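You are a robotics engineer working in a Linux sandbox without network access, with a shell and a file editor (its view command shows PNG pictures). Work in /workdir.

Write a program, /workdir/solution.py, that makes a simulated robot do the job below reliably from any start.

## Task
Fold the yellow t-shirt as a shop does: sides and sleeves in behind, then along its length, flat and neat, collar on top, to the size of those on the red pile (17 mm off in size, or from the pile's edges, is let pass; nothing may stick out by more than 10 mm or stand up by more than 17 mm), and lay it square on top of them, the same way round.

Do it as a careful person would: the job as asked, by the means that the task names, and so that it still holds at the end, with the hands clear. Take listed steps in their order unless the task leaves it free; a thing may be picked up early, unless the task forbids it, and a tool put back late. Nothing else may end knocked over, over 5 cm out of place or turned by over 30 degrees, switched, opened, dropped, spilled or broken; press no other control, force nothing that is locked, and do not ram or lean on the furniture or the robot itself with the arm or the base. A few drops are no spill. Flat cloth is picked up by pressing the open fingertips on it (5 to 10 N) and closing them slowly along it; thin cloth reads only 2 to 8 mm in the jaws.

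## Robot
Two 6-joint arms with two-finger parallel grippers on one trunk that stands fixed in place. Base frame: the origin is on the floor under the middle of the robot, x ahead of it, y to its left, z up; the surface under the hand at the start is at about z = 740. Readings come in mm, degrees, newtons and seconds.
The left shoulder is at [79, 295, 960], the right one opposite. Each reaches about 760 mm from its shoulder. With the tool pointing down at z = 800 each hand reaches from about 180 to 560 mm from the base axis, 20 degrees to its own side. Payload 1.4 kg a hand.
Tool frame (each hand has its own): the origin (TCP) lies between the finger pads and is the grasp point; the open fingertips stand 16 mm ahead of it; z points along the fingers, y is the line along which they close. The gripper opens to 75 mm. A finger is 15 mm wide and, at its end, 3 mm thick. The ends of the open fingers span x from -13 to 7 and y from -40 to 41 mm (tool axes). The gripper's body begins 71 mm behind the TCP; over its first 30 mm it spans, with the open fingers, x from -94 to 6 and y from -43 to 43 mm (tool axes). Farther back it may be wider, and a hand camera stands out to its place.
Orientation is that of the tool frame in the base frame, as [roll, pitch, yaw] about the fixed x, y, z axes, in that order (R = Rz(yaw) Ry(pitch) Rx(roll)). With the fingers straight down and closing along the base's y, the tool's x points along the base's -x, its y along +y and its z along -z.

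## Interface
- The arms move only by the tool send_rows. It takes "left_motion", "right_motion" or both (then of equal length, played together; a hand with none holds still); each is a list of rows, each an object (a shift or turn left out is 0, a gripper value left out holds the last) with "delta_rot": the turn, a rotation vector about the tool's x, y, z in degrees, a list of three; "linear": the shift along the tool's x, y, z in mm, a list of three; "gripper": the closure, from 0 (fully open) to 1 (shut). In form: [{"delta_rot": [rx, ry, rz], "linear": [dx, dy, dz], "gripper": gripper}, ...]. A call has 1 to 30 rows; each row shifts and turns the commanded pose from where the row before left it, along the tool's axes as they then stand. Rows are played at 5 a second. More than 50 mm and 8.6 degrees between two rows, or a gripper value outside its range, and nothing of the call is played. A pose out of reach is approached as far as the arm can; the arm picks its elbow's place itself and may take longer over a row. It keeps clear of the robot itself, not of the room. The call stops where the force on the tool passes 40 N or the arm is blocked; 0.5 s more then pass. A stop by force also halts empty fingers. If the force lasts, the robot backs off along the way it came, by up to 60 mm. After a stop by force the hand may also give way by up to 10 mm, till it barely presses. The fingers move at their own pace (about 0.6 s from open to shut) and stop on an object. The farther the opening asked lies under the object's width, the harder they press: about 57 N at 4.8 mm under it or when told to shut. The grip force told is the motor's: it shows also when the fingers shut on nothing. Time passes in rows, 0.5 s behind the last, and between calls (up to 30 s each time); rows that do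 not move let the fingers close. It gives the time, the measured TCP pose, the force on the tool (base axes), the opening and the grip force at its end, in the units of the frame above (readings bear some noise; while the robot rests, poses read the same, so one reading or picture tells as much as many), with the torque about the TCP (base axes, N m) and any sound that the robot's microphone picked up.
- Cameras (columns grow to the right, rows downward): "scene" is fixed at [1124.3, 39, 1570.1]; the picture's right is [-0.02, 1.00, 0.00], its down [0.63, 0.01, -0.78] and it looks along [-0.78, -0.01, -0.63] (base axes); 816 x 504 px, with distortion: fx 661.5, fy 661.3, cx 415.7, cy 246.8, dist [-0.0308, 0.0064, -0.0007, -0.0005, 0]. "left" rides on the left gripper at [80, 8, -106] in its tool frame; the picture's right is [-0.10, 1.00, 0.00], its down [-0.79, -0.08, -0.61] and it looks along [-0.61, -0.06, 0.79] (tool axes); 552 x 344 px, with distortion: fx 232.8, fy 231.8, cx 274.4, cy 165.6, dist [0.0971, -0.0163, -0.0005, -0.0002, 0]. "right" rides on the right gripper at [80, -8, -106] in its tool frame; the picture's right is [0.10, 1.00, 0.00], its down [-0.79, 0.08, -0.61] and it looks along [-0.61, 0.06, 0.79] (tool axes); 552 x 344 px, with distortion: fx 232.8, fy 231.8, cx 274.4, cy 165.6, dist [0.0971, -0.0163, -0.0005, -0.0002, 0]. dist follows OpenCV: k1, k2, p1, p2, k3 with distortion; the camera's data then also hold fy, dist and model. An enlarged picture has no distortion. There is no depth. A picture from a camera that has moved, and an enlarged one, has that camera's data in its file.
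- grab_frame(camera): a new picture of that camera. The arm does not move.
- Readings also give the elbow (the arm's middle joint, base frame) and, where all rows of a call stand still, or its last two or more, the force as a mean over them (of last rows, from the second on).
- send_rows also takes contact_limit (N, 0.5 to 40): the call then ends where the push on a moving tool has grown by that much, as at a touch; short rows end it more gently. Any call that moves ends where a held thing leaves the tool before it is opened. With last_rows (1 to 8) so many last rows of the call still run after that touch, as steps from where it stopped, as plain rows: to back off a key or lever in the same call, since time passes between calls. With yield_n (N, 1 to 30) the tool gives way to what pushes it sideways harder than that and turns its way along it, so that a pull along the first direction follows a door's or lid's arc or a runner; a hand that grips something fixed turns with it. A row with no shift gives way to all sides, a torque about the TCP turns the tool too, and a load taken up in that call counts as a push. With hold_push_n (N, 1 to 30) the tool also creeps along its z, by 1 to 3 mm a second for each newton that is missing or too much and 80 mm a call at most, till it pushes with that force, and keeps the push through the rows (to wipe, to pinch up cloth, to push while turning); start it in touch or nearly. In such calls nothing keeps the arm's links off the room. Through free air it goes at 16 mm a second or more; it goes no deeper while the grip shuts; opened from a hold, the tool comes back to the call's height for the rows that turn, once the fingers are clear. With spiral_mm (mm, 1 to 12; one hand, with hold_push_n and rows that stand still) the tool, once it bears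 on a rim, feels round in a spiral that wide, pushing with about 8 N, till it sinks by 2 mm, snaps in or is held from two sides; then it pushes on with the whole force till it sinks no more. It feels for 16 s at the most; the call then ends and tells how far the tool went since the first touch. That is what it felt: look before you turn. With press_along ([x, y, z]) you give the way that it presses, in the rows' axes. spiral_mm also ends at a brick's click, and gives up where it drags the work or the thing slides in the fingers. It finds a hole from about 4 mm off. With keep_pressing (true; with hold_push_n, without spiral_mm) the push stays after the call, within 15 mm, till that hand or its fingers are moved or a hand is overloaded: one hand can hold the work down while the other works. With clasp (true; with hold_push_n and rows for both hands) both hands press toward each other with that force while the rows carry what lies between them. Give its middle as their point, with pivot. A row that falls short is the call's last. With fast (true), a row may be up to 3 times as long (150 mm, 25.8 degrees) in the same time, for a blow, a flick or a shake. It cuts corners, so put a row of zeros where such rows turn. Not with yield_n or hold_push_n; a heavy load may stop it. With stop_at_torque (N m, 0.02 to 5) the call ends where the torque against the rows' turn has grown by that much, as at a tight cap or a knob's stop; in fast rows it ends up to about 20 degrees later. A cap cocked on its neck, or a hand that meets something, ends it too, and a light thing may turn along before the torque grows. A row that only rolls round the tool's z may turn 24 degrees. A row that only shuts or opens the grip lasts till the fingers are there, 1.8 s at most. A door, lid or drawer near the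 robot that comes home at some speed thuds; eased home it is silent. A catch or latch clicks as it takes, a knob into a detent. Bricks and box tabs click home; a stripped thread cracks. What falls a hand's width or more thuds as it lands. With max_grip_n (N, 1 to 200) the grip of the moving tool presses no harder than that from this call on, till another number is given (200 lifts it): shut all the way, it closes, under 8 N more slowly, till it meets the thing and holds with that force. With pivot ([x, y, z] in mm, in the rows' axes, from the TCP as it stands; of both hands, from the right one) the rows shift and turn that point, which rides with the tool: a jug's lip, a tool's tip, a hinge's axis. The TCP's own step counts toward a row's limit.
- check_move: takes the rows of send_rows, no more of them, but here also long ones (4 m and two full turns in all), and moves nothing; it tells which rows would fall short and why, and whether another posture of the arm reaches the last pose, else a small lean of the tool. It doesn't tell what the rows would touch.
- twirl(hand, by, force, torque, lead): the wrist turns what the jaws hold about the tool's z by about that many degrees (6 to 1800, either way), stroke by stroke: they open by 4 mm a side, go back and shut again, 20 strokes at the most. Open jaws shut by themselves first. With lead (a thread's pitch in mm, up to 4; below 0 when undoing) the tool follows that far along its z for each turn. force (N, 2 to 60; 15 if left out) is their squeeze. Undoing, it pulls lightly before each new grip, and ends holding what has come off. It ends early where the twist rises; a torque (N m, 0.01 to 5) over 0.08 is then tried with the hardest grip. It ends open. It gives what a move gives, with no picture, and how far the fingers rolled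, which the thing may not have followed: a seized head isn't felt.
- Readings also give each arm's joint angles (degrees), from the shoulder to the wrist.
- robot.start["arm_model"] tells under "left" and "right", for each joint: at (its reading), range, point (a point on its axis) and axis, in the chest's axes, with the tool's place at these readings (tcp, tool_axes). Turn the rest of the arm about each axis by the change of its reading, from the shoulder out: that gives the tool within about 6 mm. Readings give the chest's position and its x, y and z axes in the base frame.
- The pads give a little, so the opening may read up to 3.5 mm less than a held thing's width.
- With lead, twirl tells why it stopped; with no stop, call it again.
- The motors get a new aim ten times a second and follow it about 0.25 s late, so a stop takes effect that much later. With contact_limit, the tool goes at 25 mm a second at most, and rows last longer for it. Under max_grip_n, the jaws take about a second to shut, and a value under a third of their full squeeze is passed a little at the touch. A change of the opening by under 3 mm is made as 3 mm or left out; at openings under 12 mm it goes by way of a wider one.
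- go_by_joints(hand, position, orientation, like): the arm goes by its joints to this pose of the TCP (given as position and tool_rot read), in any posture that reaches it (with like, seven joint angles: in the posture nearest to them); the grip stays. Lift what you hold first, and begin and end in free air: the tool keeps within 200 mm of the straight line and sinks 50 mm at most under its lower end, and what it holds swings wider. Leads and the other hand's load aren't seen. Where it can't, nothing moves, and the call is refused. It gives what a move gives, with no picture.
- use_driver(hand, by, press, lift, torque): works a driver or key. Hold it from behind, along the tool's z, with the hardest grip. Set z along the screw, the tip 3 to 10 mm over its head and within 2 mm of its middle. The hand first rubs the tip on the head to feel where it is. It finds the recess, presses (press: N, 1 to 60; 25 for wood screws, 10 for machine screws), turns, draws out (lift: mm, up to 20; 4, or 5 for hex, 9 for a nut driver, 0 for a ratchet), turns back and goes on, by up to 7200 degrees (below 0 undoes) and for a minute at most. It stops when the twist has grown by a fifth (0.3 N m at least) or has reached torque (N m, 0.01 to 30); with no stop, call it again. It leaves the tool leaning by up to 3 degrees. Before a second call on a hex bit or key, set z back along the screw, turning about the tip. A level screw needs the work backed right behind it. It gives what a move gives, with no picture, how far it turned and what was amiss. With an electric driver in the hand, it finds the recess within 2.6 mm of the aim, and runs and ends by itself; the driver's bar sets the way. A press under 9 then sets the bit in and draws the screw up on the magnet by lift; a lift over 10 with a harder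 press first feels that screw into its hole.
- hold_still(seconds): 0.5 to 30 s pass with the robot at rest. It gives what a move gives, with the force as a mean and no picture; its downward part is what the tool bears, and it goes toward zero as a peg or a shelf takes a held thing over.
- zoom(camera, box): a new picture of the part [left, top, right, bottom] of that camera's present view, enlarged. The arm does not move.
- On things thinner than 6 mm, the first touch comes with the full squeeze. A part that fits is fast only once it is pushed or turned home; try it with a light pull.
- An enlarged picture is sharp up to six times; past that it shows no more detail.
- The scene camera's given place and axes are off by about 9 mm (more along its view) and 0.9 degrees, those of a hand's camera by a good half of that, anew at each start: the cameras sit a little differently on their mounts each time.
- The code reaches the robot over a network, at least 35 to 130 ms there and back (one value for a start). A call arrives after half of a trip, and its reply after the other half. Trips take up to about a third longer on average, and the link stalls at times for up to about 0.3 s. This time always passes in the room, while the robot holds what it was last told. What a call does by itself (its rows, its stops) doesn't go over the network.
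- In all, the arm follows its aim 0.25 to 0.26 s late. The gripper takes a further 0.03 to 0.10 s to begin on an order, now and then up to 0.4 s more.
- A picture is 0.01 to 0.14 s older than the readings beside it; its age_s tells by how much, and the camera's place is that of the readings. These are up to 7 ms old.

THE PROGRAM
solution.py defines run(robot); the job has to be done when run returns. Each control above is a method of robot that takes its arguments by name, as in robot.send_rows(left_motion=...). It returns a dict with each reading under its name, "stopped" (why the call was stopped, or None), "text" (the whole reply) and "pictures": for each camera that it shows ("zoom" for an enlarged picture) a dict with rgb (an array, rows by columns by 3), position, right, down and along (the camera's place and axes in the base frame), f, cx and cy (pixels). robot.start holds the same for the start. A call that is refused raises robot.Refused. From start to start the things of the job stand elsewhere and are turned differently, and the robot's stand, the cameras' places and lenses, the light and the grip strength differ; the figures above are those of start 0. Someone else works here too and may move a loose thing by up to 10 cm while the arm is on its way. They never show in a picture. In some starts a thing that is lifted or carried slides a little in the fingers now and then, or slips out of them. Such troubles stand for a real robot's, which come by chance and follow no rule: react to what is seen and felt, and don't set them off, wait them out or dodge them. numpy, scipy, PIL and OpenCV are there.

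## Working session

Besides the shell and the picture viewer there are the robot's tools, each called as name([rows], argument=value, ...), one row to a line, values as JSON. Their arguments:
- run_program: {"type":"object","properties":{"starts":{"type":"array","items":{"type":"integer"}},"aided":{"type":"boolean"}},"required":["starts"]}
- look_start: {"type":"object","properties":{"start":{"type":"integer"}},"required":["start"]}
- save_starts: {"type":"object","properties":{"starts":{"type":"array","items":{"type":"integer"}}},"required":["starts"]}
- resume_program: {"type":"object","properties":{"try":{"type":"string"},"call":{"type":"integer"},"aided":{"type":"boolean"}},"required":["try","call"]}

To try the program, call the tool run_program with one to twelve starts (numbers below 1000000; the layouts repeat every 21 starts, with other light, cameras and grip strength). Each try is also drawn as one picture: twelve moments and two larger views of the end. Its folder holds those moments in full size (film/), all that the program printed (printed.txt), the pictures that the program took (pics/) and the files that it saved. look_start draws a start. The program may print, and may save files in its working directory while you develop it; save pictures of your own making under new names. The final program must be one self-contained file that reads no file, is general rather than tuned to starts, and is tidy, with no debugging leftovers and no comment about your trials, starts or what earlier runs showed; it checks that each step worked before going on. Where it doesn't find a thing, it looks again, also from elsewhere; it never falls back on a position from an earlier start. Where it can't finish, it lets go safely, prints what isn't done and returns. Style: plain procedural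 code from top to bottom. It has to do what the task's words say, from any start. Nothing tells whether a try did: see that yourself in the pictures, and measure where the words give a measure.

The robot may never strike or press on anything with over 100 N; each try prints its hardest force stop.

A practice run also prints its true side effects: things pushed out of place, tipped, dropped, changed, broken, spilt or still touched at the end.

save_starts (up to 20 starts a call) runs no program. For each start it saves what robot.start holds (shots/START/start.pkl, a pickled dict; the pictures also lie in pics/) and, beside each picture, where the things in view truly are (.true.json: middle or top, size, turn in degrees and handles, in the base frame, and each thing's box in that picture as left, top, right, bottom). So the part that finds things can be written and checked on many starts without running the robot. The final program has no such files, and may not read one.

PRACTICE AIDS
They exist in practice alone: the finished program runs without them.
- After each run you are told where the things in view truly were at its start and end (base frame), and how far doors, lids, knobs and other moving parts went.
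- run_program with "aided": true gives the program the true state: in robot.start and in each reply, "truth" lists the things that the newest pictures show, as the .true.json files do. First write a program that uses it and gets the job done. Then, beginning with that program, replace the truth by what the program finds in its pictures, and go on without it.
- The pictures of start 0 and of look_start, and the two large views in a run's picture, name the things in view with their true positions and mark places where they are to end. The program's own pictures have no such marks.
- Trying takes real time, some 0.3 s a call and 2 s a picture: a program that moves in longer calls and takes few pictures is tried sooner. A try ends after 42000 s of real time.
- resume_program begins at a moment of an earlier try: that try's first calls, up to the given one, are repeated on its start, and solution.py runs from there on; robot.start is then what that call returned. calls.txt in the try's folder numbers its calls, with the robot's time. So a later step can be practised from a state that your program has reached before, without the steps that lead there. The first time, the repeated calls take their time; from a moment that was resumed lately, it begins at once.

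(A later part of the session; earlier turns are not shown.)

```bash
cd /workdir/dev; cat parts/p6_pile.py parts/p7_run.py
```

```text
# ---------------------------------------------------------------- onto the pile

HIGHEST = PILE_HEIGHT / 2 + 17                           # above the pile, for any part of the pack
BITE = 9.0                                               # a pinch so near the pack's edge takes all its layers
ALL_LAYERS = 4.4                                         # the least opening at which the jaws hold them all
# Places on the pack's rim by which it can be nudged, in halves of its size.
NUDGE_GRIPS = np.array([[-1, y] for y in (-0.75, -0.4, 0, 0.4, 0.75)] + [[x, y] for x in (-0.5, -0.1, 0.35) for y in (-1, 1)])


def find_pack(bot, pose, level):
    """Look at the folded shirt, which should lie on a level near a pose; gives it with its pose and its size."""
    seen = find_shirt(bot, to_table(pose, corners_of(bot.pile.size + 40)), level + 12 - bot.table_z)
    pack = whole_thickness(bot, seen, 1, level)
    pose, size = measure_folded(pack, pose[2])
    dev_folded(bot, pack, pose, size)  #DEV
    if (size - bot.pile.size > [30, 30]).any() or (size - bot.pile.size < [-45, -22]).any():
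        raise Spoilt("the shirt is not folded to the pile's size")
    return pack, pose, size


def tow_grips(bot, poses):
    """Where packs at these poses have to be pinched, in their own frame, so that they follow straight to the pile."""
    ahead, aside = from_table(bot.pile.pose, poses[:, :2]).T
    return np.c_[-5 - 60 * ahead / np.maximum(np.abs(aside), 1), -np.sign(aside) * (bot.pile.size[1] / 2 - BITE)]


def tow_cost(bot, poses):
    """Roughly how hard it is to draw packs at these poses onto the pile. They should lie beside it, a little ahead."""
    grips = tow_grips(bot, poses)
    starts, ends = moved(poses, grips[:, :1], grips[:, 1:])[:, :2], to_table(bot.pile.pose, grips)
    reach = np.min([ease(pinching_room(bot, hand, starts, poses[:, 2] + 90) + 15, 735 - length(ends - bot.arms[hand].root[:2]))
                    for hand in HANDS], 0)
    gap = np.abs(from_table(bot.pile.pose, poses[:, :2])[:, 1]) - bot.pile.size[1]
    return reach + ((grips[:, 0] + 40) / 20) ** 2 + ((gap - 55) / 50) ** 2 + (wrap(poses[:, 2] - bot.pile.pose[2]) / 5) ** 2


def plan_tow(bot, pose, grip, dip):
    """The move by which a hand draws the pack up onto the pile, with the pinched side lifted clear of the pile's edge.

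    The outer finger dips to the table to get under the lowest layer. The pack creeps toward its collar, which is allowed for.
    """
    start, end = to_table(pose, grip), to_table(bot.pile.pose, grip - [4, 0])
    total = max(length(end - start), 170)
    gone = np.r_[0, 0, np.linspace(15, total - 50, 6), total - np.array([31, 19, 7, 0])]
    heights = np.r_[-PILE_HEIGHT, -17, np.interp(gone[2:-4], [15, 55, 110, total - 50], [12, 42, 72, 85]), 81, 64, 42, 14]
    track = at_height(start + np.outer(gone / total, end - start), bot.pile.top + heights)
    turns = wrap(bot.pile.pose[2] - pose[2]) * gone / total
    move = easiest(plan_move(bot, {hand: track}, {hand: pose[2] + 90 * np.sign(grip[1])}, turns, (12, 8), dip=dip) for hand in HANDS)
    move.kind, move.opening, move.force, move.follows, move.trim, move.grip = "tow", 54.0, 9.0, np.eye(2), onto_marks, grip
    move.strain += 0.7 * tow_cost(bot, pose[None])[0]
    return move


def tow_onto_pile(bot, pose):
    """Bring the pack, which lies near this pose, beside the pile and then onto it; gives where on it it was pinched."""
    find_pile(bot)
    misses = 0
    for _ in range(8):
        pack, pose, size = find_pack(bot, pose, bot.table_z)
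        pose = moved(pose, max(bot.pile.size[0] - size[0], 0) / 2)       # a collar that is turned up falls back on the way

        def plan_at(at):
            grip = grips_near(pack, pose, tow_grips(bot, at[None]) * [1, 1.3], BITE + 4 + 3 * misses)[0]
            move = plan_tow(bot, at, grip, 13 + 4 * misses)
            move.thinnest = max(ALL_LAYERS - 0.25 * misses ** 2, THINNEST)
            return move

        move, goal = try_move(bot, pack, pose, (0, lambda poses: tow_cost(bot, poses), plan_at))
        if move:
            return move.grip
        misses, pose = misses + (move is False), goal
    raise Spoilt("the folded shirt is not on the pile")


def plan_nudge(bot, pack, pose, size):
    """The short pull at its rim that brings the pack most nearly square on the pile; None if none helps.

    Drawn at a grip, the pack turns as a trailer does, once the slack is taken up.
    """
    corners = corners_of(size)
    wanted = from_table(pose, to_table(bot.pile.pose, corners)) - corners
    pulls = np.mgrid[-70:71:2, -70:71:2].reshape(2, -1).T.astype(float)
    options = []
    for grip, place in zip(grips_near(pack, pose, size / 2 * NUDGE_GRIPS, BITE), NUDGE_GRIPS):
        turns = (grip[0] * pulls[:, 1] - grip[1] * pulls[:, 0]) / (85 ** 2 + length(grip) ** 2)
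        left = wanted - pulls[:, None] - turns[:, None, None] * ((corners - grip)[:, ::-1] * [-1, 1])
        errors = np.sqrt((left ** 2).sum(-1).mean(1)) + 1000 * (unit(pulls) @ unit(grip) < 0.2)
        options.append((errors.min(), grip, pulls[errors.argmin()], 0 if place[0] == -1 else 90))
    for error, grip, pull, across in sorted(options, key=lambda option: option[0]):
        if error < 0.8 * np.sqrt((wanted ** 2).sum(1).mean()) and off_pile(bot, to_table(pose, grip)) < -8:
            start, end = to_table(pose, [grip, grip + pull + 5 * unit(pull)])
            move = plan_draw(bot, [start], [end], bot.pile.top, pose[2] + across, wrap(bot.pile.pose[2] - pose[2]))
            move.kind, move.opening, move.trim, move.grip = "nudge", 46.0, onto_marks, grip
            dev_say("nudge", grip, pull, "left %.1f" % error, "strain %.1f" % move.strain)  #DEV
            if move.strain < 2 * EASY:
                return move


def heights_of(bot, pack, pose):
    """Points of the pack on the pile with their heights above it: where the pattern of the cloth agrees between the views."""
    def blur(layers, width):
        return ndimage.gaussian_filter(layers, (0, width, width)[-layers.ndim:])

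    grid = to_table(pose, np.moveaxis(np.mgrid[-130:131:2, -110:111:2], 0, -1))
    places = np.array([view.told[0] for view in pack.views])
    views = [view for i, view in enumerate(pack.views) if (length(places[:i] - places[i]) > 60).all()]
    lights = [np.log(view.rgb[..., :2].mean(-1, dtype=np.float32) + 4) for view in views]
    levels, agreement = np.arange(0, 71, 2.0), []
    for z in levels:
        points = at_height(grid, bot.pile.top + z).astype(np.float32)
        seen = np.array([seen_at(bot, view, view.masks, points)[..., 1] > 127 for view in views], np.float32)
        light = seen * [seen_at(bot, view, light, points) for view, light in zip(views, lights)]
        pattern = seen * (blur(light, 0.7) / (blur(seen, 0.7) + 1e-6) - blur(light, 3) / (blur(seen, 3) + 1e-6))
        pattern /= np.sqrt(blur(pattern ** 2, 5) + 1e-5)
        agreement.append(blur(pattern.sum(0) ** 2 - (pattern ** 2).sum(0), 5) / (blur(seen.sum(0) ** 2 - seen.sum(0), 5) + 0.5))
    sure = (np.max(agreement, 0) > 0.4) & (map_value(pack.distance, grid) < -8)
    heights = levels[np.argmax(agreement, 0)]
    patches, _ = ndimage.label(sure & (ndimage.morphological_gradient(heights, 3) < 9))
    kept = (patches > 0) & (np.bincount(patches.ravel())[patches] > 400)
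    return at_height(grid[kept], heights[kept])


def pat(bot, place):
    """Press the half-open fingertips on the pack near a place, with both well inside its rim."""
    x, y = from_table(bot.pile.pose, place)
    jaws = 90 if bot.pile.size[0] / 2 - abs(x) < bot.pile.size[1] / 2 - abs(y) else 0
    inside = bot.pile.size / 2 - 20 - 15 * heading(jaws)
    track = at_height(to_table(bot.pile.pose, np.clip([[x, y]] * 2, -inside, inside)), bot.pile.top + np.array([4, 9]))
    move = easiest(plan_move(bot, {hand: track}, {hand: bot.pile.pose[2] + jaws}, np.zeros(2), (25, 30)) for hand in HANDS)
    ways = move.strain < 2 * EASY and come_down(bot, move.paths, (45, 12), 40)
    dev_say("PAT", from_table(bot.pile.pose, place), "strain %.1f" % move.strain)  #DEV
    if ways:
        (hand, path), = move.paths.items()
        play(bot, {hand: ways[hand] + [path[0]] + [pushing(bot.arms[hand], path[0], [0, 0, -force]) for force in (3, 6, 6)]}, speed=200)
        regain_aim(bot)
        play(bot, backed_off(bot, {hand: joints_now(bot, hand)}, (1, 40, 110)), speed=np.array([200, 200, 400]))


def places_to_pat(points, pinched):
    """The highest few of these points of the pack, where they stand up, and those of the pinched places that aren't near them."""
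    points, places = points[points[:, 2] > HIGHEST - 6], []
    while len(points) and len(places) < 3:
        top = points[points[:, 2] >= points[:, 2].max() - 2, :2]
        places.append(top[length(top - top.mean(0)).argmin()])
        points = points[length(points[:, :2] - places[-1]) > 50]
    for place in pinched:
        if all(length(place - other) > 35 for other in places):
            places.append(place)
    return places


def off_corners(bot, pose, size):
    """How far the corners of a pack lie from those of the pile, at the most along or across it."""
    return np.abs(from_table(bot.pile.pose, to_table(pose, corners_of(size))) - corners_of(bot.pile.size)).max()


def faults_of(bot, pack, pose, size, points):
    """What is amiss with the pack on the pile, of which these points of its top are known."""
    corners = from_table(bot.pile.pose, to_table(pose, corners_of(size)))  #DEV
    red = np.all([colour_map(bot, pack.views, 2, z) for z in (bot.table_z + 5, bot.pile.top)], 0) & (pack.distance > 22)
    checks = {"it is not of the pile's size": (size - bot.pile.size < [-10, -11]).any() or (size - bot.pile.size > [15, 13]).any(),
              "it is not square on the pile": off_corners(bot, pose, size) > 16 or red.sum() > 250,
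              "cloth sticks out": off_box(from_table(pose, pack.outline), -size / 2, size / 2).max() > 10,
              "cloth stands up": (points[:, 2] > HIGHEST + 2).sum() > 20,
              "the collar is not on top": not shows_front(bot, pack, moved(pose, size[0] / 2 - 4), bot.pile.top + 15, True)}
    dev_verdict(bot, pack, pose, size, points, corners, red)  #DEV
    return [fault for fault, found in checks.items() if found]


def tidy_on_pile(bot, grip):
    """Nudge the pack till it lies square on the pile, and pat it flat, also at this grip; gives what is then still amiss."""
    pinched, nudges, pats = [grip, *mirrored([bot.pile.size[0] / 2 - 15, 64])], 0, 0
    while True:
        pack, pose, size = find_pack(bot, bot.pile.pose, bot.pile.top)
        off = np.abs(from_table(bot.pile.pose, to_table(pose, corners_of(size))) - corners_of(size)).max()
        dev_say("ON PILE", from_table(bot.pile.pose, pose[:2]), "turn %.1f" % wrap(pose[2] - bot.pile.pose[2]), "size", size, "off %.1f" % off)  #DEV
        move = off > 7 and off_corners(bot, pose, size) > 13 and nudges < 6 and plan_nudge(bot, pack, pose, size)
        if move:
            carry_out(bot, move)
            pinched, nudges = [move.grip] + pinched, nudges + 1
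            continue
        points = heights_of(bot, pack, pose)
        dev_heights(bot, pose, points)  #DEV
        places = places_to_pat(points if pats < 2 else points[:0], [to_table(pose, grip) for grip in pinched])
        if not places:
            return faults_of(bot, pack, pose, size, points)
        for place in places:
            pat(bot, place)
        pinched, pats = [], pats + 1
# ---------------------------------------------------------------- the job

def do_job(bot):
    """Spread, fold and stack the shirt, afresh while it doesn't come out well and there is time; gives what is amiss at the end."""
    survey(bot)
    find_pile(bot)
    while True:
        try:
            pack = fold(bot, *spread(bot))
            faults = tidy_on_pile(bot, tow_onto_pile(bot, pack))
        except Spoilt as reason:
            faults = [str(reason)]
        dev_spoilt(bot, faults)  #DEV
        if not faults or bot.reply["time_s"] > PATIENCE - 400:
            return faults


def run(robot):
    bot = wake(robot)
    try:
        faults = do_job(bot)
    except (GiveUp, robot.Refused) as reason:
        faults = [str(reason)]
        if any(holding(bot, hand) for hand in HANDS):
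            let_go(bot, {hand: [] for hand in HANDS})
    print("Not done: " + "; ".join(faults) if faults else "The shirt is folded and lies on the pile.")
    travel(bot, dict.fromkeys(HANDS, PARKED), FULL_OPENING)
```

```bash
cd /workdir/dev; cat parts/p3_hands.py
```

```text
# ---------------------------------------------------------------- where the hands can work

UNFIT = 100.0                                            # the strain of a posture that can't be taken
EASY = 6.5                                               # the most strain for a move that has to be exact


def off_box(points, low, high):
    """Distance from points to a box, below 0 inside."""
    outside = np.maximum(low - points, points - high)
    return length(np.maximum(outside, 0)) + np.minimum(outside.max(-1), 0)


def off_pile(bot, points):
    return off_box(from_table(bot.pile.pose, points), -bot.pile.size / 2, bot.pile.size / 2)


def off_platform(points):
    return off_box(points, PLATFORM[0, :2], PLATFORM[1, :2])


def lying_room(bot, points):
    """How far points lie inside the part of the table that is free and can be seen."""
    return np.minimum(np.minimum(table_room(bot, points) + 10, off_pile(bot, points) - 10), off_platform(points) + 20)


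def pinching_room(bot, hand, points, jaws=None):
    """How far points lie inside the part of the table where a hand can pinch, with its jaws near a bearing if one is given."""
    way = points - bot.arms[hand].root[:2]
    reach = 662 if jaws is None else 545 + 1.3 * np.minimum(np.abs(wrap(bearing(way) - jaws, 180)) + 25, 90)
    return np.min([reach - length(way), off_platform(points) - 40, table_room(bot, points) - 20, off_pile(bot, points) - 35], 0)


def laying_room(bot, hand, points):
    """How far points lie inside the part of the table where a hand can put cloth down."""
    radius = length(points - bot.arms[hand].root[:2])
    return np.min([720 - radius, off_platform(points) - 40, off_pile(bot, points) - 35], 0)


def lifting_room(bot, hand, tips):
    return np.minimum(765 - length(tips - bot.arms[hand].root), length(tips[..., :2] - bot.arms[hand].root[:2]) - 190)


def pair_room(bot, places):
    """Roughly the room between the arms with their hands at these places, by hand; below 0 where they meet or cross."""
    if len(places) < 2:
        return np.array([np.inf])
    rooms = []
    for hand in HANDS:
        root = bot.arms[hand].root[:2]
        way, other = places[hand] - root, places[OTHER[hand]] - root
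        along = np.clip((other * way).sum(-1) / length(way) ** 2, 0, 1)[..., None]
        behind = SIDE[hand] * wrap(bearing(other) - bearing(way)) > 0
        rooms.append(np.where(behind, -1, 1) * length(other - along * way))
    return np.where(np.maximum(*rooms) > 0, np.abs(rooms).min(0), -50) - 115


def ease(*rooms):
    """One figure for several margins, each given for a few points: the less, the easier."""
    return sum((np.exp(-np.maximum(room, 0) / 25) + np.maximum(-room, 0) / 4).sum(tuple(range(1, room.ndim))) for room in rooms)


def pinching_cost(bot, hands, poses, grips, jaws):
    """How hard it is for one hand to pinch, or for two at once; the grips and the bearing of the jaws are given in the frame of each pose."""
    places = dict(zip(hands, np.moveaxis(placed(poses, grips), 1, 0)))
    return ease(pair_room(bot, places),
                *(pinching_room(bot, hand, places[hand], None if jaws is None else poses[:, 2] + jaws) for hand in places))


def all_poses(bot):
    """Places on the table near the arms, each with every bearing, that of the pile among them."""
    poses = np.mgrid[0:860:20, -840:841:20, 0:360:7.5].reshape(3, -1).T + [0, 0, bot.pile.pose[2] % 7.5]
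    return poses[(table_room(bot, poses[:, :2]) > 0) & (np.max([laying_room(bot, hand, poses[:, :2]) for hand in HANDS], 0) > -20)]


def best_few(poses, cost, count):
    """Indices of the cheapest poses that differ clearly from each other."""
    chosen = []
    for i in np.argsort(cost)[:100 * count]:
        if (length(poses[chosen, :2] - poses[i, :2]) + 3 * np.abs(wrap(poses[chosen, 2] - poses[i, 2])) > 45).all():
            chosen.append(i)
    return chosen[:count]


# ---------------------------------------------------------------- postures for a move

THINNEST = 0.8                                           # the least opening at which the jaws hold cloth
PINCH_LEANS = np.array([-35.0, -25, -15, 0, 10, 20, 28, 35, 40, 44])
# Ways to hold a hand that carries cloth: its lean away from the shoulder, its lean sideways and its roll.
STANCES = np.array(list(itertools.product(range(-30, 121, 15), range(-60, 61, 20), range(-120, 121, 15))), float)


def crowding(gap):
    return 3 * np.exp(-np.maximum(gap, 0) / 15) + (gap < 7) * (UNFIT - gap / 3)


def strain(bot, hand, q, others=None):
    """How ill postures suit an arm, by the room left to its joints and around its links."""
    arm = bot.arms[hand]
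    balls = arm_balls(arm, q)
    gap = room_around(balls, np.where(off_pile(bot, balls[..., :2]) < BALL_RADII, bot.pile.top, bot.table_z))
    if others is not None:
        gap = np.minimum(gap, room_between(balls, others) - 16)
    room = joint_room(arm, q)
    return 3 * np.exp(-np.maximum(room, 0) / 7) + (room < 2) * (UNFIT - room) + crowding(gap)


def touching_postures(bot, hand, places, jaws, leans, tilt=(0, 0, 0)):
    """Postures with both fingertips on a level at these places, the jaws along these bearings; or tilted from there by a rotation vector."""
    tips = places + 7 * np.abs(np.sin(np.radians(leans)))[..., None] * [0, 0, 1]
    q = joints_for(bot.arms[hand], tips, twist(tilt) @ pointing_down(jaws + 90, leans))
    return q, 0.5 * (leans / 40) ** 2 + 0.3 * (q[..., 5] / 90) ** 2


def stance_tools(arm, tips, stances):
    lean, sideways, roll = np.moveaxis(stances, -1, 0)
    return turn(2, bearing(tips - arm.root)) @ (turn(1, 180 - lean) @ turn(0, sideways) @ turn(2, roll))


def turn_about_vertical(tools, first):
    m = tools @ first.T
    return np.degrees(np.arctan2(m[..., 1, 0] - m[..., 0, 1], m[..., 0, 0] + m[..., 1, 1]))


def plan_hand(bot, hand, tips, jaws, turns, slack, dip, others):
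    """Postures that pinch at the first of these places of the tip and go through the rest, and how far they miss what is wanted.

    The jaws should close along the bearing `jaws`, and then turn by `turns`. The two figures in `slack` tell
    by how many degrees each may be missed. At the pinch the jaws dip toward that bearing by `dip` degrees.
    Near the table the fingers should point down.
    """
    arm = bot.arms[hand]
    heights = tips[:, 2] - tips[[0, -1], 2].max()
    slacks = slack[1] * (1 + np.maximum(heights, 0) / 150)
    miss, leans = (x.ravel() for x in np.meshgrid(np.arange(0, 360, 10.0), PINCH_LEANS))
    q, cost = touching_postures(bot, hand, tips[0], jaws + miss, leans, np.r_[dip * heading(jaws + 90), 0])
    rolls = q[:, 5:] + SIDE[hand] * (turns - wrap(bearing(tips - arm.root) - bearing(tips[0] - arm.root)))
    misses = (wrap(miss, 180) / slack[0]) ** 2
    best = np.argmin(cost + misses + strain(bot, hand, q, None if others is None else others[0])
                     + (np.maximum(np.abs(rolls) - 100, 0) / slacks).max(1) ** 2)
    start, first = q[best], tip_pose(arm, q[best])[1]

    tips, others = tips[1:], None if others is None else others[1:]
    tools = stance_tools(arm, tips[:, None], STANCES)
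    q = joints_for(arm, tips[:, None], tools)
    costs = (strain(bot, hand, q, None if others is None else others[:, None])
             + tools[..., 2, 2] * (0.4 + 2.5 * np.exp(-np.maximum(heights[1:, None], 0) / 60))
             + (wrap(turn_about_vertical(tools, first) - turns[1:, None]) / slacks[1:, None]) ** 2)
    kept = np.argsort(costs, 1)[:, :200]
    total, last, links = np.zeros(1), start[None], []
    for postures, cost, keep in zip(q, costs, kept):
        steps = total + (((postures[keep, None] - last) / 30) ** 2).sum(-1)
        links.append(steps.argmin(1))
        total, last = steps.min(1) + cost[keep], postures[keep]
    chosen = [total.argmin()]
    for link in links[:0:-1]:
        chosen.insert(0, link[chosen[0]])
    stances = STANCES[kept[np.arange(len(tips)), chosen]]
    rough, smooth = (joints_for(arm, tips, stance_tools(arm, tips, s))
                     for s in (stances, ndimage.gaussian_filter1d(stances, 0.8, axis=0, mode="nearest")))
    path = np.vstack([start, np.where(strain(bot, hand, smooth, others)[:, None] < UNFIT - 3, smooth, rough)])
    twisted = wrap(turn_about_vertical(tip_pose(arm, path[-1])[1], first) - turns[-1])
    return path, misses[best] + 0.5 * (twisted / slack[1]) ** 2


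def plan_move(bot, tracks, jaws, turns, slack, combs=None, dip=0.0):
    """A move for one or two hands: each pinches at the start of its track, carries along it, opens and combs on.

    `tracks`, `jaws` and `combs` are given by hand; see plan_hand for the rest.
    """
    tracks = {hand: np.vstack([track, track[-1] + np.outer([0.5, 1], combs[hand] if combs else np.zeros(3))])
              for hand, track in tracks.items()}
    count = len(next(iter(tracks.values())))
    turns = np.r_[turns, [turns[-1]] * 2]
    balls = {hand: None if hand in tracks else arm_balls(bot.arms[hand], np.tile(PARKED, (count, 1))) for hand in HANDS}
    paths, misses = {}, {}
    for hand in list(tracks) * len(tracks):
        paths[hand], misses[hand] = plan_hand(bot, hand, tracks[hand], jaws[hand], turns, slack, dip, balls[OTHER[hand]])
        balls[hand] = arm_balls(bot.arms[hand], paths[hand])
    total = sum(misses[hand] + strain(bot, hand, paths[hand], balls[OTHER[hand]]).max() for hand in paths)
    return SimpleNamespace(paths=paths, strain=total, opening=36.0, force=7.0, thinnest=THINNEST, speeds=220.0,
                           follows=np.zeros((2, 2)), trim=None, then=None, neck=None, face_up=None)


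def easiest(moves):
    return min(moves, key=lambda move: move.strain)


def plan_draw(bot, starts, ends, level, jaws, swing):
    """The move that pinches the cloth's edge at one or two places on a level and draws it a short way, turning by `swing`."""
    share, heights = np.array([0, 0, 0.3, 0.7, 1, 1]), np.array([0, 16, 24, 24, 18, 12])
    tracks = [at_height(start + share[:, None] * (end - start), level + heights) for start, end in zip(starts, ends)]
    move = easiest(plan_move(bot, dict(zip(hands, tracks)), dict.fromkeys(hands, jaws), swing * share, (20, 10)) for hands in (HANDS, HANDS[::-1]))
    move.follows, move.speeds = np.eye(2), 120.0
    return move


def shifted(bot, hand, q, shift):
    tip, tool = tip_pose(bot.arms[hand], q)
    return joints_for(bot.arms[hand], tip + shift, tool)


def backed_off(bot, postures, heights):
    """For each hand's posture the postures that raise it by these heights, drawn back along its fingers as far as the arms need."""
    options, costs, balls = {}, {}, {}
    share = np.linspace(0, 1, 5)[:, None, None]
    for hand in HANDS:
        options[hand], costs[hand] = PARKED[None, None], np.zeros(1)
        if hand in postures:
            fingers = tip_pose(bot.arms[hand], postures[hand])[1][:, 2]
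            ways = (1 - share) * [0, 0, 1] + share * fingers / min(fingers[2], -0.6)
            options[hand] = shifted(bot, hand, postures[hand], np.array(heights, float)[:, None] * ways)
            costs[hand] = strain(bot, hand, options[hand]).mean(1) + share.ravel()
        balls[hand] = arm_balls(bot.arms[hand], options[hand])
    total = costs["left"][:, None] + costs["right"] + crowding(room_between(balls["left"][:, None], balls["right"]) - 16).mean(-1)
    best = dict(zip(HANDS, np.unravel_index(total.argmin(), total.shape)))
    return {hand: list(options[hand][best[hand]]) for hand in postures}


# ---------------------------------------------------------------- pinching and carrying

def holding(bot, hand, thinnest=THINNEST):
    return thinnest < bot.reply[hand + "_gripper_width"] < 25


def come_down(bot, paths, heights, opening):
    """Bring the hands above the starts of their paths; a hand with none goes out of the way.

    Gives the postures at these heights through which they go on down, or None if they didn't get there.
    """
    ways = backed_off(bot, {hand: path[0] for hand, path in paths.items()}, (120, *heights))
    for _ in range(2):
        arrived = travel(bot, {hand: ways[hand][0] if hand in ways else PARKED for hand in HANDS}, opening)
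        regain_aim(bot)
        if arrived:
            return {hand: way[1:] for hand, way in ways.items()}


def pinch(bot, move):
    """Press the open fingertips on the cloth and close them slowly. Tells whether all hands hold cloth."""
    ways = come_down(bot, move.paths, (30, 4), move.opening)
    if not ways:
        return False
    for hand, path in move.paths.items():
        ways[hand] += [pushing(bot.arms[hand], path[0], [0, 0, -force]) for force in move.force + np.r_[-4, 0.15 * np.arange(-3, 4)]]
    return (play(bot, ways, [None] * 5 + [*between(move.opening, 13, 3), 0], np.r_[260, [130] * 9])
            and all(holding(bot, hand, move.thinnest) for hand in ways))


def let_go(bot, combs):
    """Open the fingers, comb on through the postures given for each hand, and lift the hands off the cloth."""
    regain_aim(bot)
    paths = {hand: [shifted(bot, hand, joints_aimed(bot, hand), [0, 0, z]) for z in (0.5, 0)] + list(comb) for hand, comb in combs.items()}
    lifts = backed_off(bot, {hand: path[-1] for hand, path in paths.items()}, (25, 75, 140))
    slow = max(len(path) for path in paths.values()) + 1
    play(bot, {hand: paths[hand] + lifts[hand] for hand in paths}, [32], np.r_[[140] * slow, 300, 450])


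def onto_marks(bot, marks):
    """The shifts that bring the hands to their marks."""
    return {hand: np.clip(mark - tip_now(bot, hand), -15, 15) for hand, mark in marks.items()}


def carry_out(bot, move):
    """Pinch, carry and let go. Tells whether the cloth stayed in the fingers all the way.

    Where a hand has pinched a little off its mark, its track ends off by the matrix `move.follows` times as much.
    Before the hands let go, `move.trim(bot, marks)`, if given, tells how they still have to shift.
    """
    dev_move(bot, move)  #DEV
    if not pinch(bot, move):
        dev_note(bot, "missed", move)  #DEV
        let_go(bot, {hand: [] for hand in move.paths})
        return False
    dev_note(bot, "got", move)  #DEV
    paths = {}
    for hand, path in move.paths.items():
        off = (tip_now(bot, hand) - tip_pose(bot.arms[hand], path[0])[0])[:2]
        paths[hand] = shifted(bot, hand, path[1:], at_height(between(off, move.follows @ off, len(path) - 1), 0))
    marks = {hand: tip_pose(bot.arms[hand], path[-3])[0] for hand, path in paths.items()}
    done = (play(bot, {hand: path[:-2] for hand, path in paths.items()}, speed=move.speeds)
            and all(holding(bot, hand) for hand in paths))
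    dev_note(bot, "laid" if done else "lost", move)  #DEV
    if not done and any(holding(bot, hand) for hand in paths):
        regain_aim(bot)
        reached = sum(length(tip_pose(bot.arms[hand], path[:-3])[0] - tip_now(bot, hand)) for hand, path in paths.items()).argmin()
        play(bot, {hand: path[reached + 1:-2] for hand, path in paths.items()})
    for _ in range(2 if done and move.trim else 0):
        shifts = move.trim(bot, marks)
        dev_say("   trim", shifts, {h: tip_now(bot, h) - m for h, m in marks.items()})  #DEV
        trimmed = {hand: shifted(bot, hand, path[-3:], shifts[hand]) for hand, path in paths.items()}
        balls = [arm_balls(bot.arms[hand], trimmed.get(hand, PARKED)) for hand in HANDS]
        if max(length(shift) for shift in shifts.values()) < 6 or room_between(*balls).min() < 12:
            break
        paths = trimmed
        if not play(bot, {hand: path[:1] for hand, path in paths.items()}, speed=110):
            break
    dev_trimmed(bot, move, marks, done)  #DEV
    let_go(bot, {hand: path[-2:] if done else [] for hand, path in paths.items()})
    return done


# ---------------------------------------------------------------- sliding the shirt to where the arms can work

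SLIDE_FORCE = 5.0


def sliding_postures(bot, hand, track, angles):
    """A few ways, each with its strain, to keep the open fingertips on cloth that moves along a track and turns by these angles."""
    leans = np.arange(-35, 51, 2.5)
    jaws = np.arange(0, 360, 15.0)[:, None, None] + angles[:, None]
    q, cost = touching_postures(bot, hand, at_height(track[:, None], bot.table_z + 4), jaws, leans)
    cost = cost + strain(bot, hand, q)
    pick = np.round(ndimage.gaussian_filter1d(cost.argmin(2).astype(float), 0.8, axis=1, mode="nearest")).astype(int)
    q, cost = np.take_along_axis(q, pick[..., None, None], 2)[:, :, 0], np.take_along_axis(cost, pick[..., None], 2)[..., 0]
    cost = cost.max(1) + UNFIT * (np.abs(np.diff(q, axis=1)).max((1, 2)) > 60)
    return [(cost[i], q[i]) for i in np.argsort(cost)[:6]]


def buckling(cloth, area, points, left, right, ways):
    """The risk that cloth buckles when it is slid by pairs of these points, with its own points going these ways.

    Cloth that lies ahead of a fingertip is pushed, and an end that hangs beyond both of them is bent.
    """
    arms = cloth - points[:, None]
    pushed = np.maximum((arms * ways).sum(-1), 0) ** 2
    pushed = np.sqrt(np.where(length(arms)[left] < length(arms)[right], pushed[left], pushed[right]).mean(1))
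    moments = (arms[..., 0] * ways[:, 1] - arms[..., 1] * ways[:, 0]) * 6 * np.ptp(cloth[:, 0]) ** 2 / area
    front, back = (np.abs((moments * (end * arms[..., 0] > 0)).mean(1)) for end in (1, -1))
    bent = np.where(points[left, 0] > points[right, 0], np.maximum(front[left], back[right]), np.maximum(back[left], front[right]))
    return 4 * ((pushed / 60) ** 6 + (bent / 600) ** 2) * min(area / 105000, 1) ** 4


def places_to_press(bot, shirt, poses):
    """Choices of hands and of points in the shirt's frame by which it can be drawn through these poses, the cheapest first.

    A pack goes by one hand. Larger cloth needs two, unless it hardly turns and can trail behind one.
    """
    cloth = from_table(poses[0], shirt.points[::223])
    middle = to_table(poses[-1], cloth.mean(0))
    if np.ptp(cloth, axis=0).max() < 300:
        return [((hand,), from_table(poses[-1], [middle + offset * unit(bot.arms[hand].root[:2] - middle)]), offset / 20)
                for offset in (0, 40) for hand in HANDS]
    points = np.mgrid[-450:450:22, -264:265:22].reshape(2, -1).T.astype(float)
    points = points[map_value(shirt.distance, to_table(poses[0], points)) < -46]
    tracks = np.moveaxis(placed(poses, points), 1, 0)
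    reach = {hand: 3 * ease(pinching_room(bot, hand, tracks) - 15) / len(poses) for hand in HANDS}
    left, right = (x.ravel() for x in np.indices((len(points),) * 2))
    cost = ((180 / (length(points[left] - points[right]) + 1)) ** 4 + reach["left"][left] + reach["right"][right]
            + 3 * ease(pair_room(bot, {"left": tracks[left], "right": tracks[right]}) - 15) / len(poses))
    left, right, cost = (x[np.argsort(cost)[:1200]] for x in (left, right, cost))
    way = length(to_table(poses[-1], cloth) - to_table(poses[0], cloth)).mean()
    for before, after in (poses[:2], poses[-2:]):
        ways = unit(from_table(before, to_table(after, cloth)) - cloth)
        cost += buckling(cloth, len(shirt.points) * CELL ** 2, points, left, right, ways) * min(way / 120, 1) / 2
    choices = [(HANDS, points[[left[i], right[i]]], cost[i]) for i in np.argsort(cost)[[0, 3, 9, 20]]]
    ahead, aside = from_table(np.r_[cloth.mean(0), bearing(from_table(poses[0], middle) - cloth.mean(0))], points).T
    for hand in HANDS:
        cost = 5 + ((poses[-1, 2] - poses[0, 2]) / 8) ** 2 + (aside / 20) ** 2 + ((ahead.max() - ahead) / 50) ** 2 + reach[hand]
        choices.append(((hand,), points[[cost.argmin()]], cost.min()))
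    return sorted(choices, key=lambda choice: choice[2])[:4]


def sketch_slide(bot, shirt, pose, goal, share):
    """The poses through which the shirt slides this share of the way to a goal, its middle going straight, and the places to press.

    It turns the way round that costs less; the cost comes first.
    """
    middle = from_table(pose, shirt.points.mean(0))
    first, swing = moved(pose, *middle), wrap(goal[2] - pose[2])
    sketches = [(np.inf, None, [])]
    for swing in [swing, swing - 360 * np.sign(swing)][:1 + (abs(swing) > 140)]:
        step = share * np.r_[to_table(goal, middle) - first[:2], swing]
        poses = moved(np.linspace(first, first + step, int(max(length(step[:2]) / 35, abs(step[2]) / 9, 2)) + 2), *-middle)
        rooms = lying_room(bot, placed(poses, from_table(pose, shirt.outline[::8]))).min(1)
        if rooms.min() > min(rooms[0], rooms[-1], 0) - 8:
            choices = places_to_press(bot, shirt, poses)
            sketches.append((choices[0][2], poses, choices))
    return min(sketches, key=lambda sketch: sketch[0])


def plan_slide(bot, poses, choices):
    """The move that presses on the shirt by the best of these choices and slides it through these poses."""
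    best = SimpleNamespace(cost=np.inf)
    for hands, points, extra in choices:
        tracks = np.moveaxis(placed(poses, points), 1, 0)
        for choice in itertools.product(*(sliding_postures(bot, hand, track, poses[:, 2]) for hand, track in zip(hands, tracks))):
            paths = {hand: q for hand, (_, q) in zip(hands, choice)}
            gap = room_between(*(arm_balls(bot.arms[hand], paths.get(hand, PARKED)) for hand in HANDS)).min()
            total = sum(cost for cost, _ in choice) + crowding(gap - 16)
            if total < 7 and total / 2 + extra < best.cost:
                best = SimpleNamespace(kind="slide", strain=total, cost=total / 2 + extra, paths=paths, goal=poses[-1])
        if best.cost < extra + 1.3:
            break
    return best


def slide(bot, move):
    dev_move(bot, move)  #DEV
    ways = come_down(bot, move.paths, (40, 12), FULL_OPENING)
    if not ways:
        return
    for hand, q in move.paths.items():
        ahead = unit(np.gradient(tip_pose(bot.arms[hand], q)[0] * [1, 1, 0], axis=0))
        ahead[0] = 0
        ways[hand] += [q[0], *pushing(bot.arms[hand], q, SLIDE_FORCE * (0.4 * ahead[:, None] - [0, 0, 1]))]
    play(bot, ways, speed=np.r_[260, 130, 130, 130, [200] * (len(q) - 1)])
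    dev_note(bot, "slid", move)  #DEV
    regain_aim(bot)
    play(bot, backed_off(bot, {hand: joints_now(bot, hand) for hand in ways}, (1, 30, 110)), speed=np.array([200, 200, 400]))


def plan_way(bot, shirt, pose, cost_at, plan_at, present):
    """The slide toward a pose at which the next move is easy; None if there is none. One that goes only part of the way costs more.

    `cost_at` tells roughly how hard that move is at many poses, and `plan_at` plans it at one; `present` is its strain as things are.
    """
    middle = from_table(pose, shirt.points.mean(0))
    rim = cv2.approxPolyDP(cv2.convexHull(from_table(pose, shirt.outline).astype(np.float32)), 10, True)[:, 0]
    rim = np.vstack([rim, (rim + np.roll(rim, 1, 0)) / 2, (rim + middle) / 2])
    middles = all_poses(bot)
    goals = moved(middles, *-middle)
    rooms = lying_room(bot, placed(goals, rim)).min(1)
    middles, goals, rooms = (x[rooms > -15] for x in (middles, goals, rooms))
    cost = (cost_at(goals) + ease(rooms) + length(middles[:, :2] - shirt.points.mean(0)) / 250
            + np.abs(wrap(goals[:, 2] - pose[2])) / 60
            + ease(np.max([715 - length(middles[:, :2] - bot.arms[hand].root[:2]) for hand in HANDS], 0)))
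    chosen = best_few(middles, cost, 30)
    goals, cost = goals[chosen], cost[chosen]
    chosen = np.argsort(cost + np.minimum([sketch_slide(bot, shirt, pose, goal, 1)[0] for goal in goals], 12))[:7]
    strains = np.array([plan_at(goal).strain for goal in goals[chosen]])
    fit = (strains < max(EASY - 2, strains.min() + 1)) & (strains < max(EASY - 2, present - 4))
    goals, cost = goals[chosen][fit], (cost[chosen] + strains / 4)[fit]
    for share in (1, 0.7, 0.45, 0.25):
        moves = [plan_slide(bot, *sketch_slide(bot, shirt, pose, goal, share)[1:]) for goal in goals]
        totals = cost + [move.cost for move in moves]
        if np.isfinite(totals).any():
            dev_say("make way", pose, "->", goals[totals.argmin()], "share", share, "totals", totals)  #DEV
            move = moves[totals.argmin()]
            move.cost = max(move.cost, totals.min() - 7) + 8 * (1 - share) ** 0.5
            return move
    return None


def try_move(bot, shirt, pose, *ways):
    """Do the next move in the cheapest of these ways, or slide the shirt to where that is easier.

    Each way is a handicap and the two functions that plan_way takes. Gives the move if it was done, False if it
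    failed and None after a slide; and the pose at which the shirt is then to be looked for.
    """
    best, lowest = None, 6 * EASY
    for handicap, cost_at, plan_at in sorted(ways, key=lambda way: way[0]):
        if handicap < lowest:
            move = plan_at(pose)
            move.cost = 2 * max(move.strain - EASY, (cost_at(pose[None])[0] - EASY - 5) / 3, 0)
            dev_say("try at", pose, "handicap", handicap, "strain %.1f" % move.strain, "rough %.1f" % cost_at(pose[None])[0])  #DEV
            way = move.cost > 0 and plan_way(bot, shirt, pose, cost_at, plan_at, move.strain)
            move = way if way and way.cost < 6 + move.cost else move
            if handicap + move.cost < lowest:
                best, lowest = move, handicap + move.cost
    if best is None:
        raise Spoilt("the shirt is not folded: the arms can't reach round it")
    if best.kind == "slide":
        slide(bot, best)
        return None, best.goal
    return carry_out(bot, best) and best, pose
```

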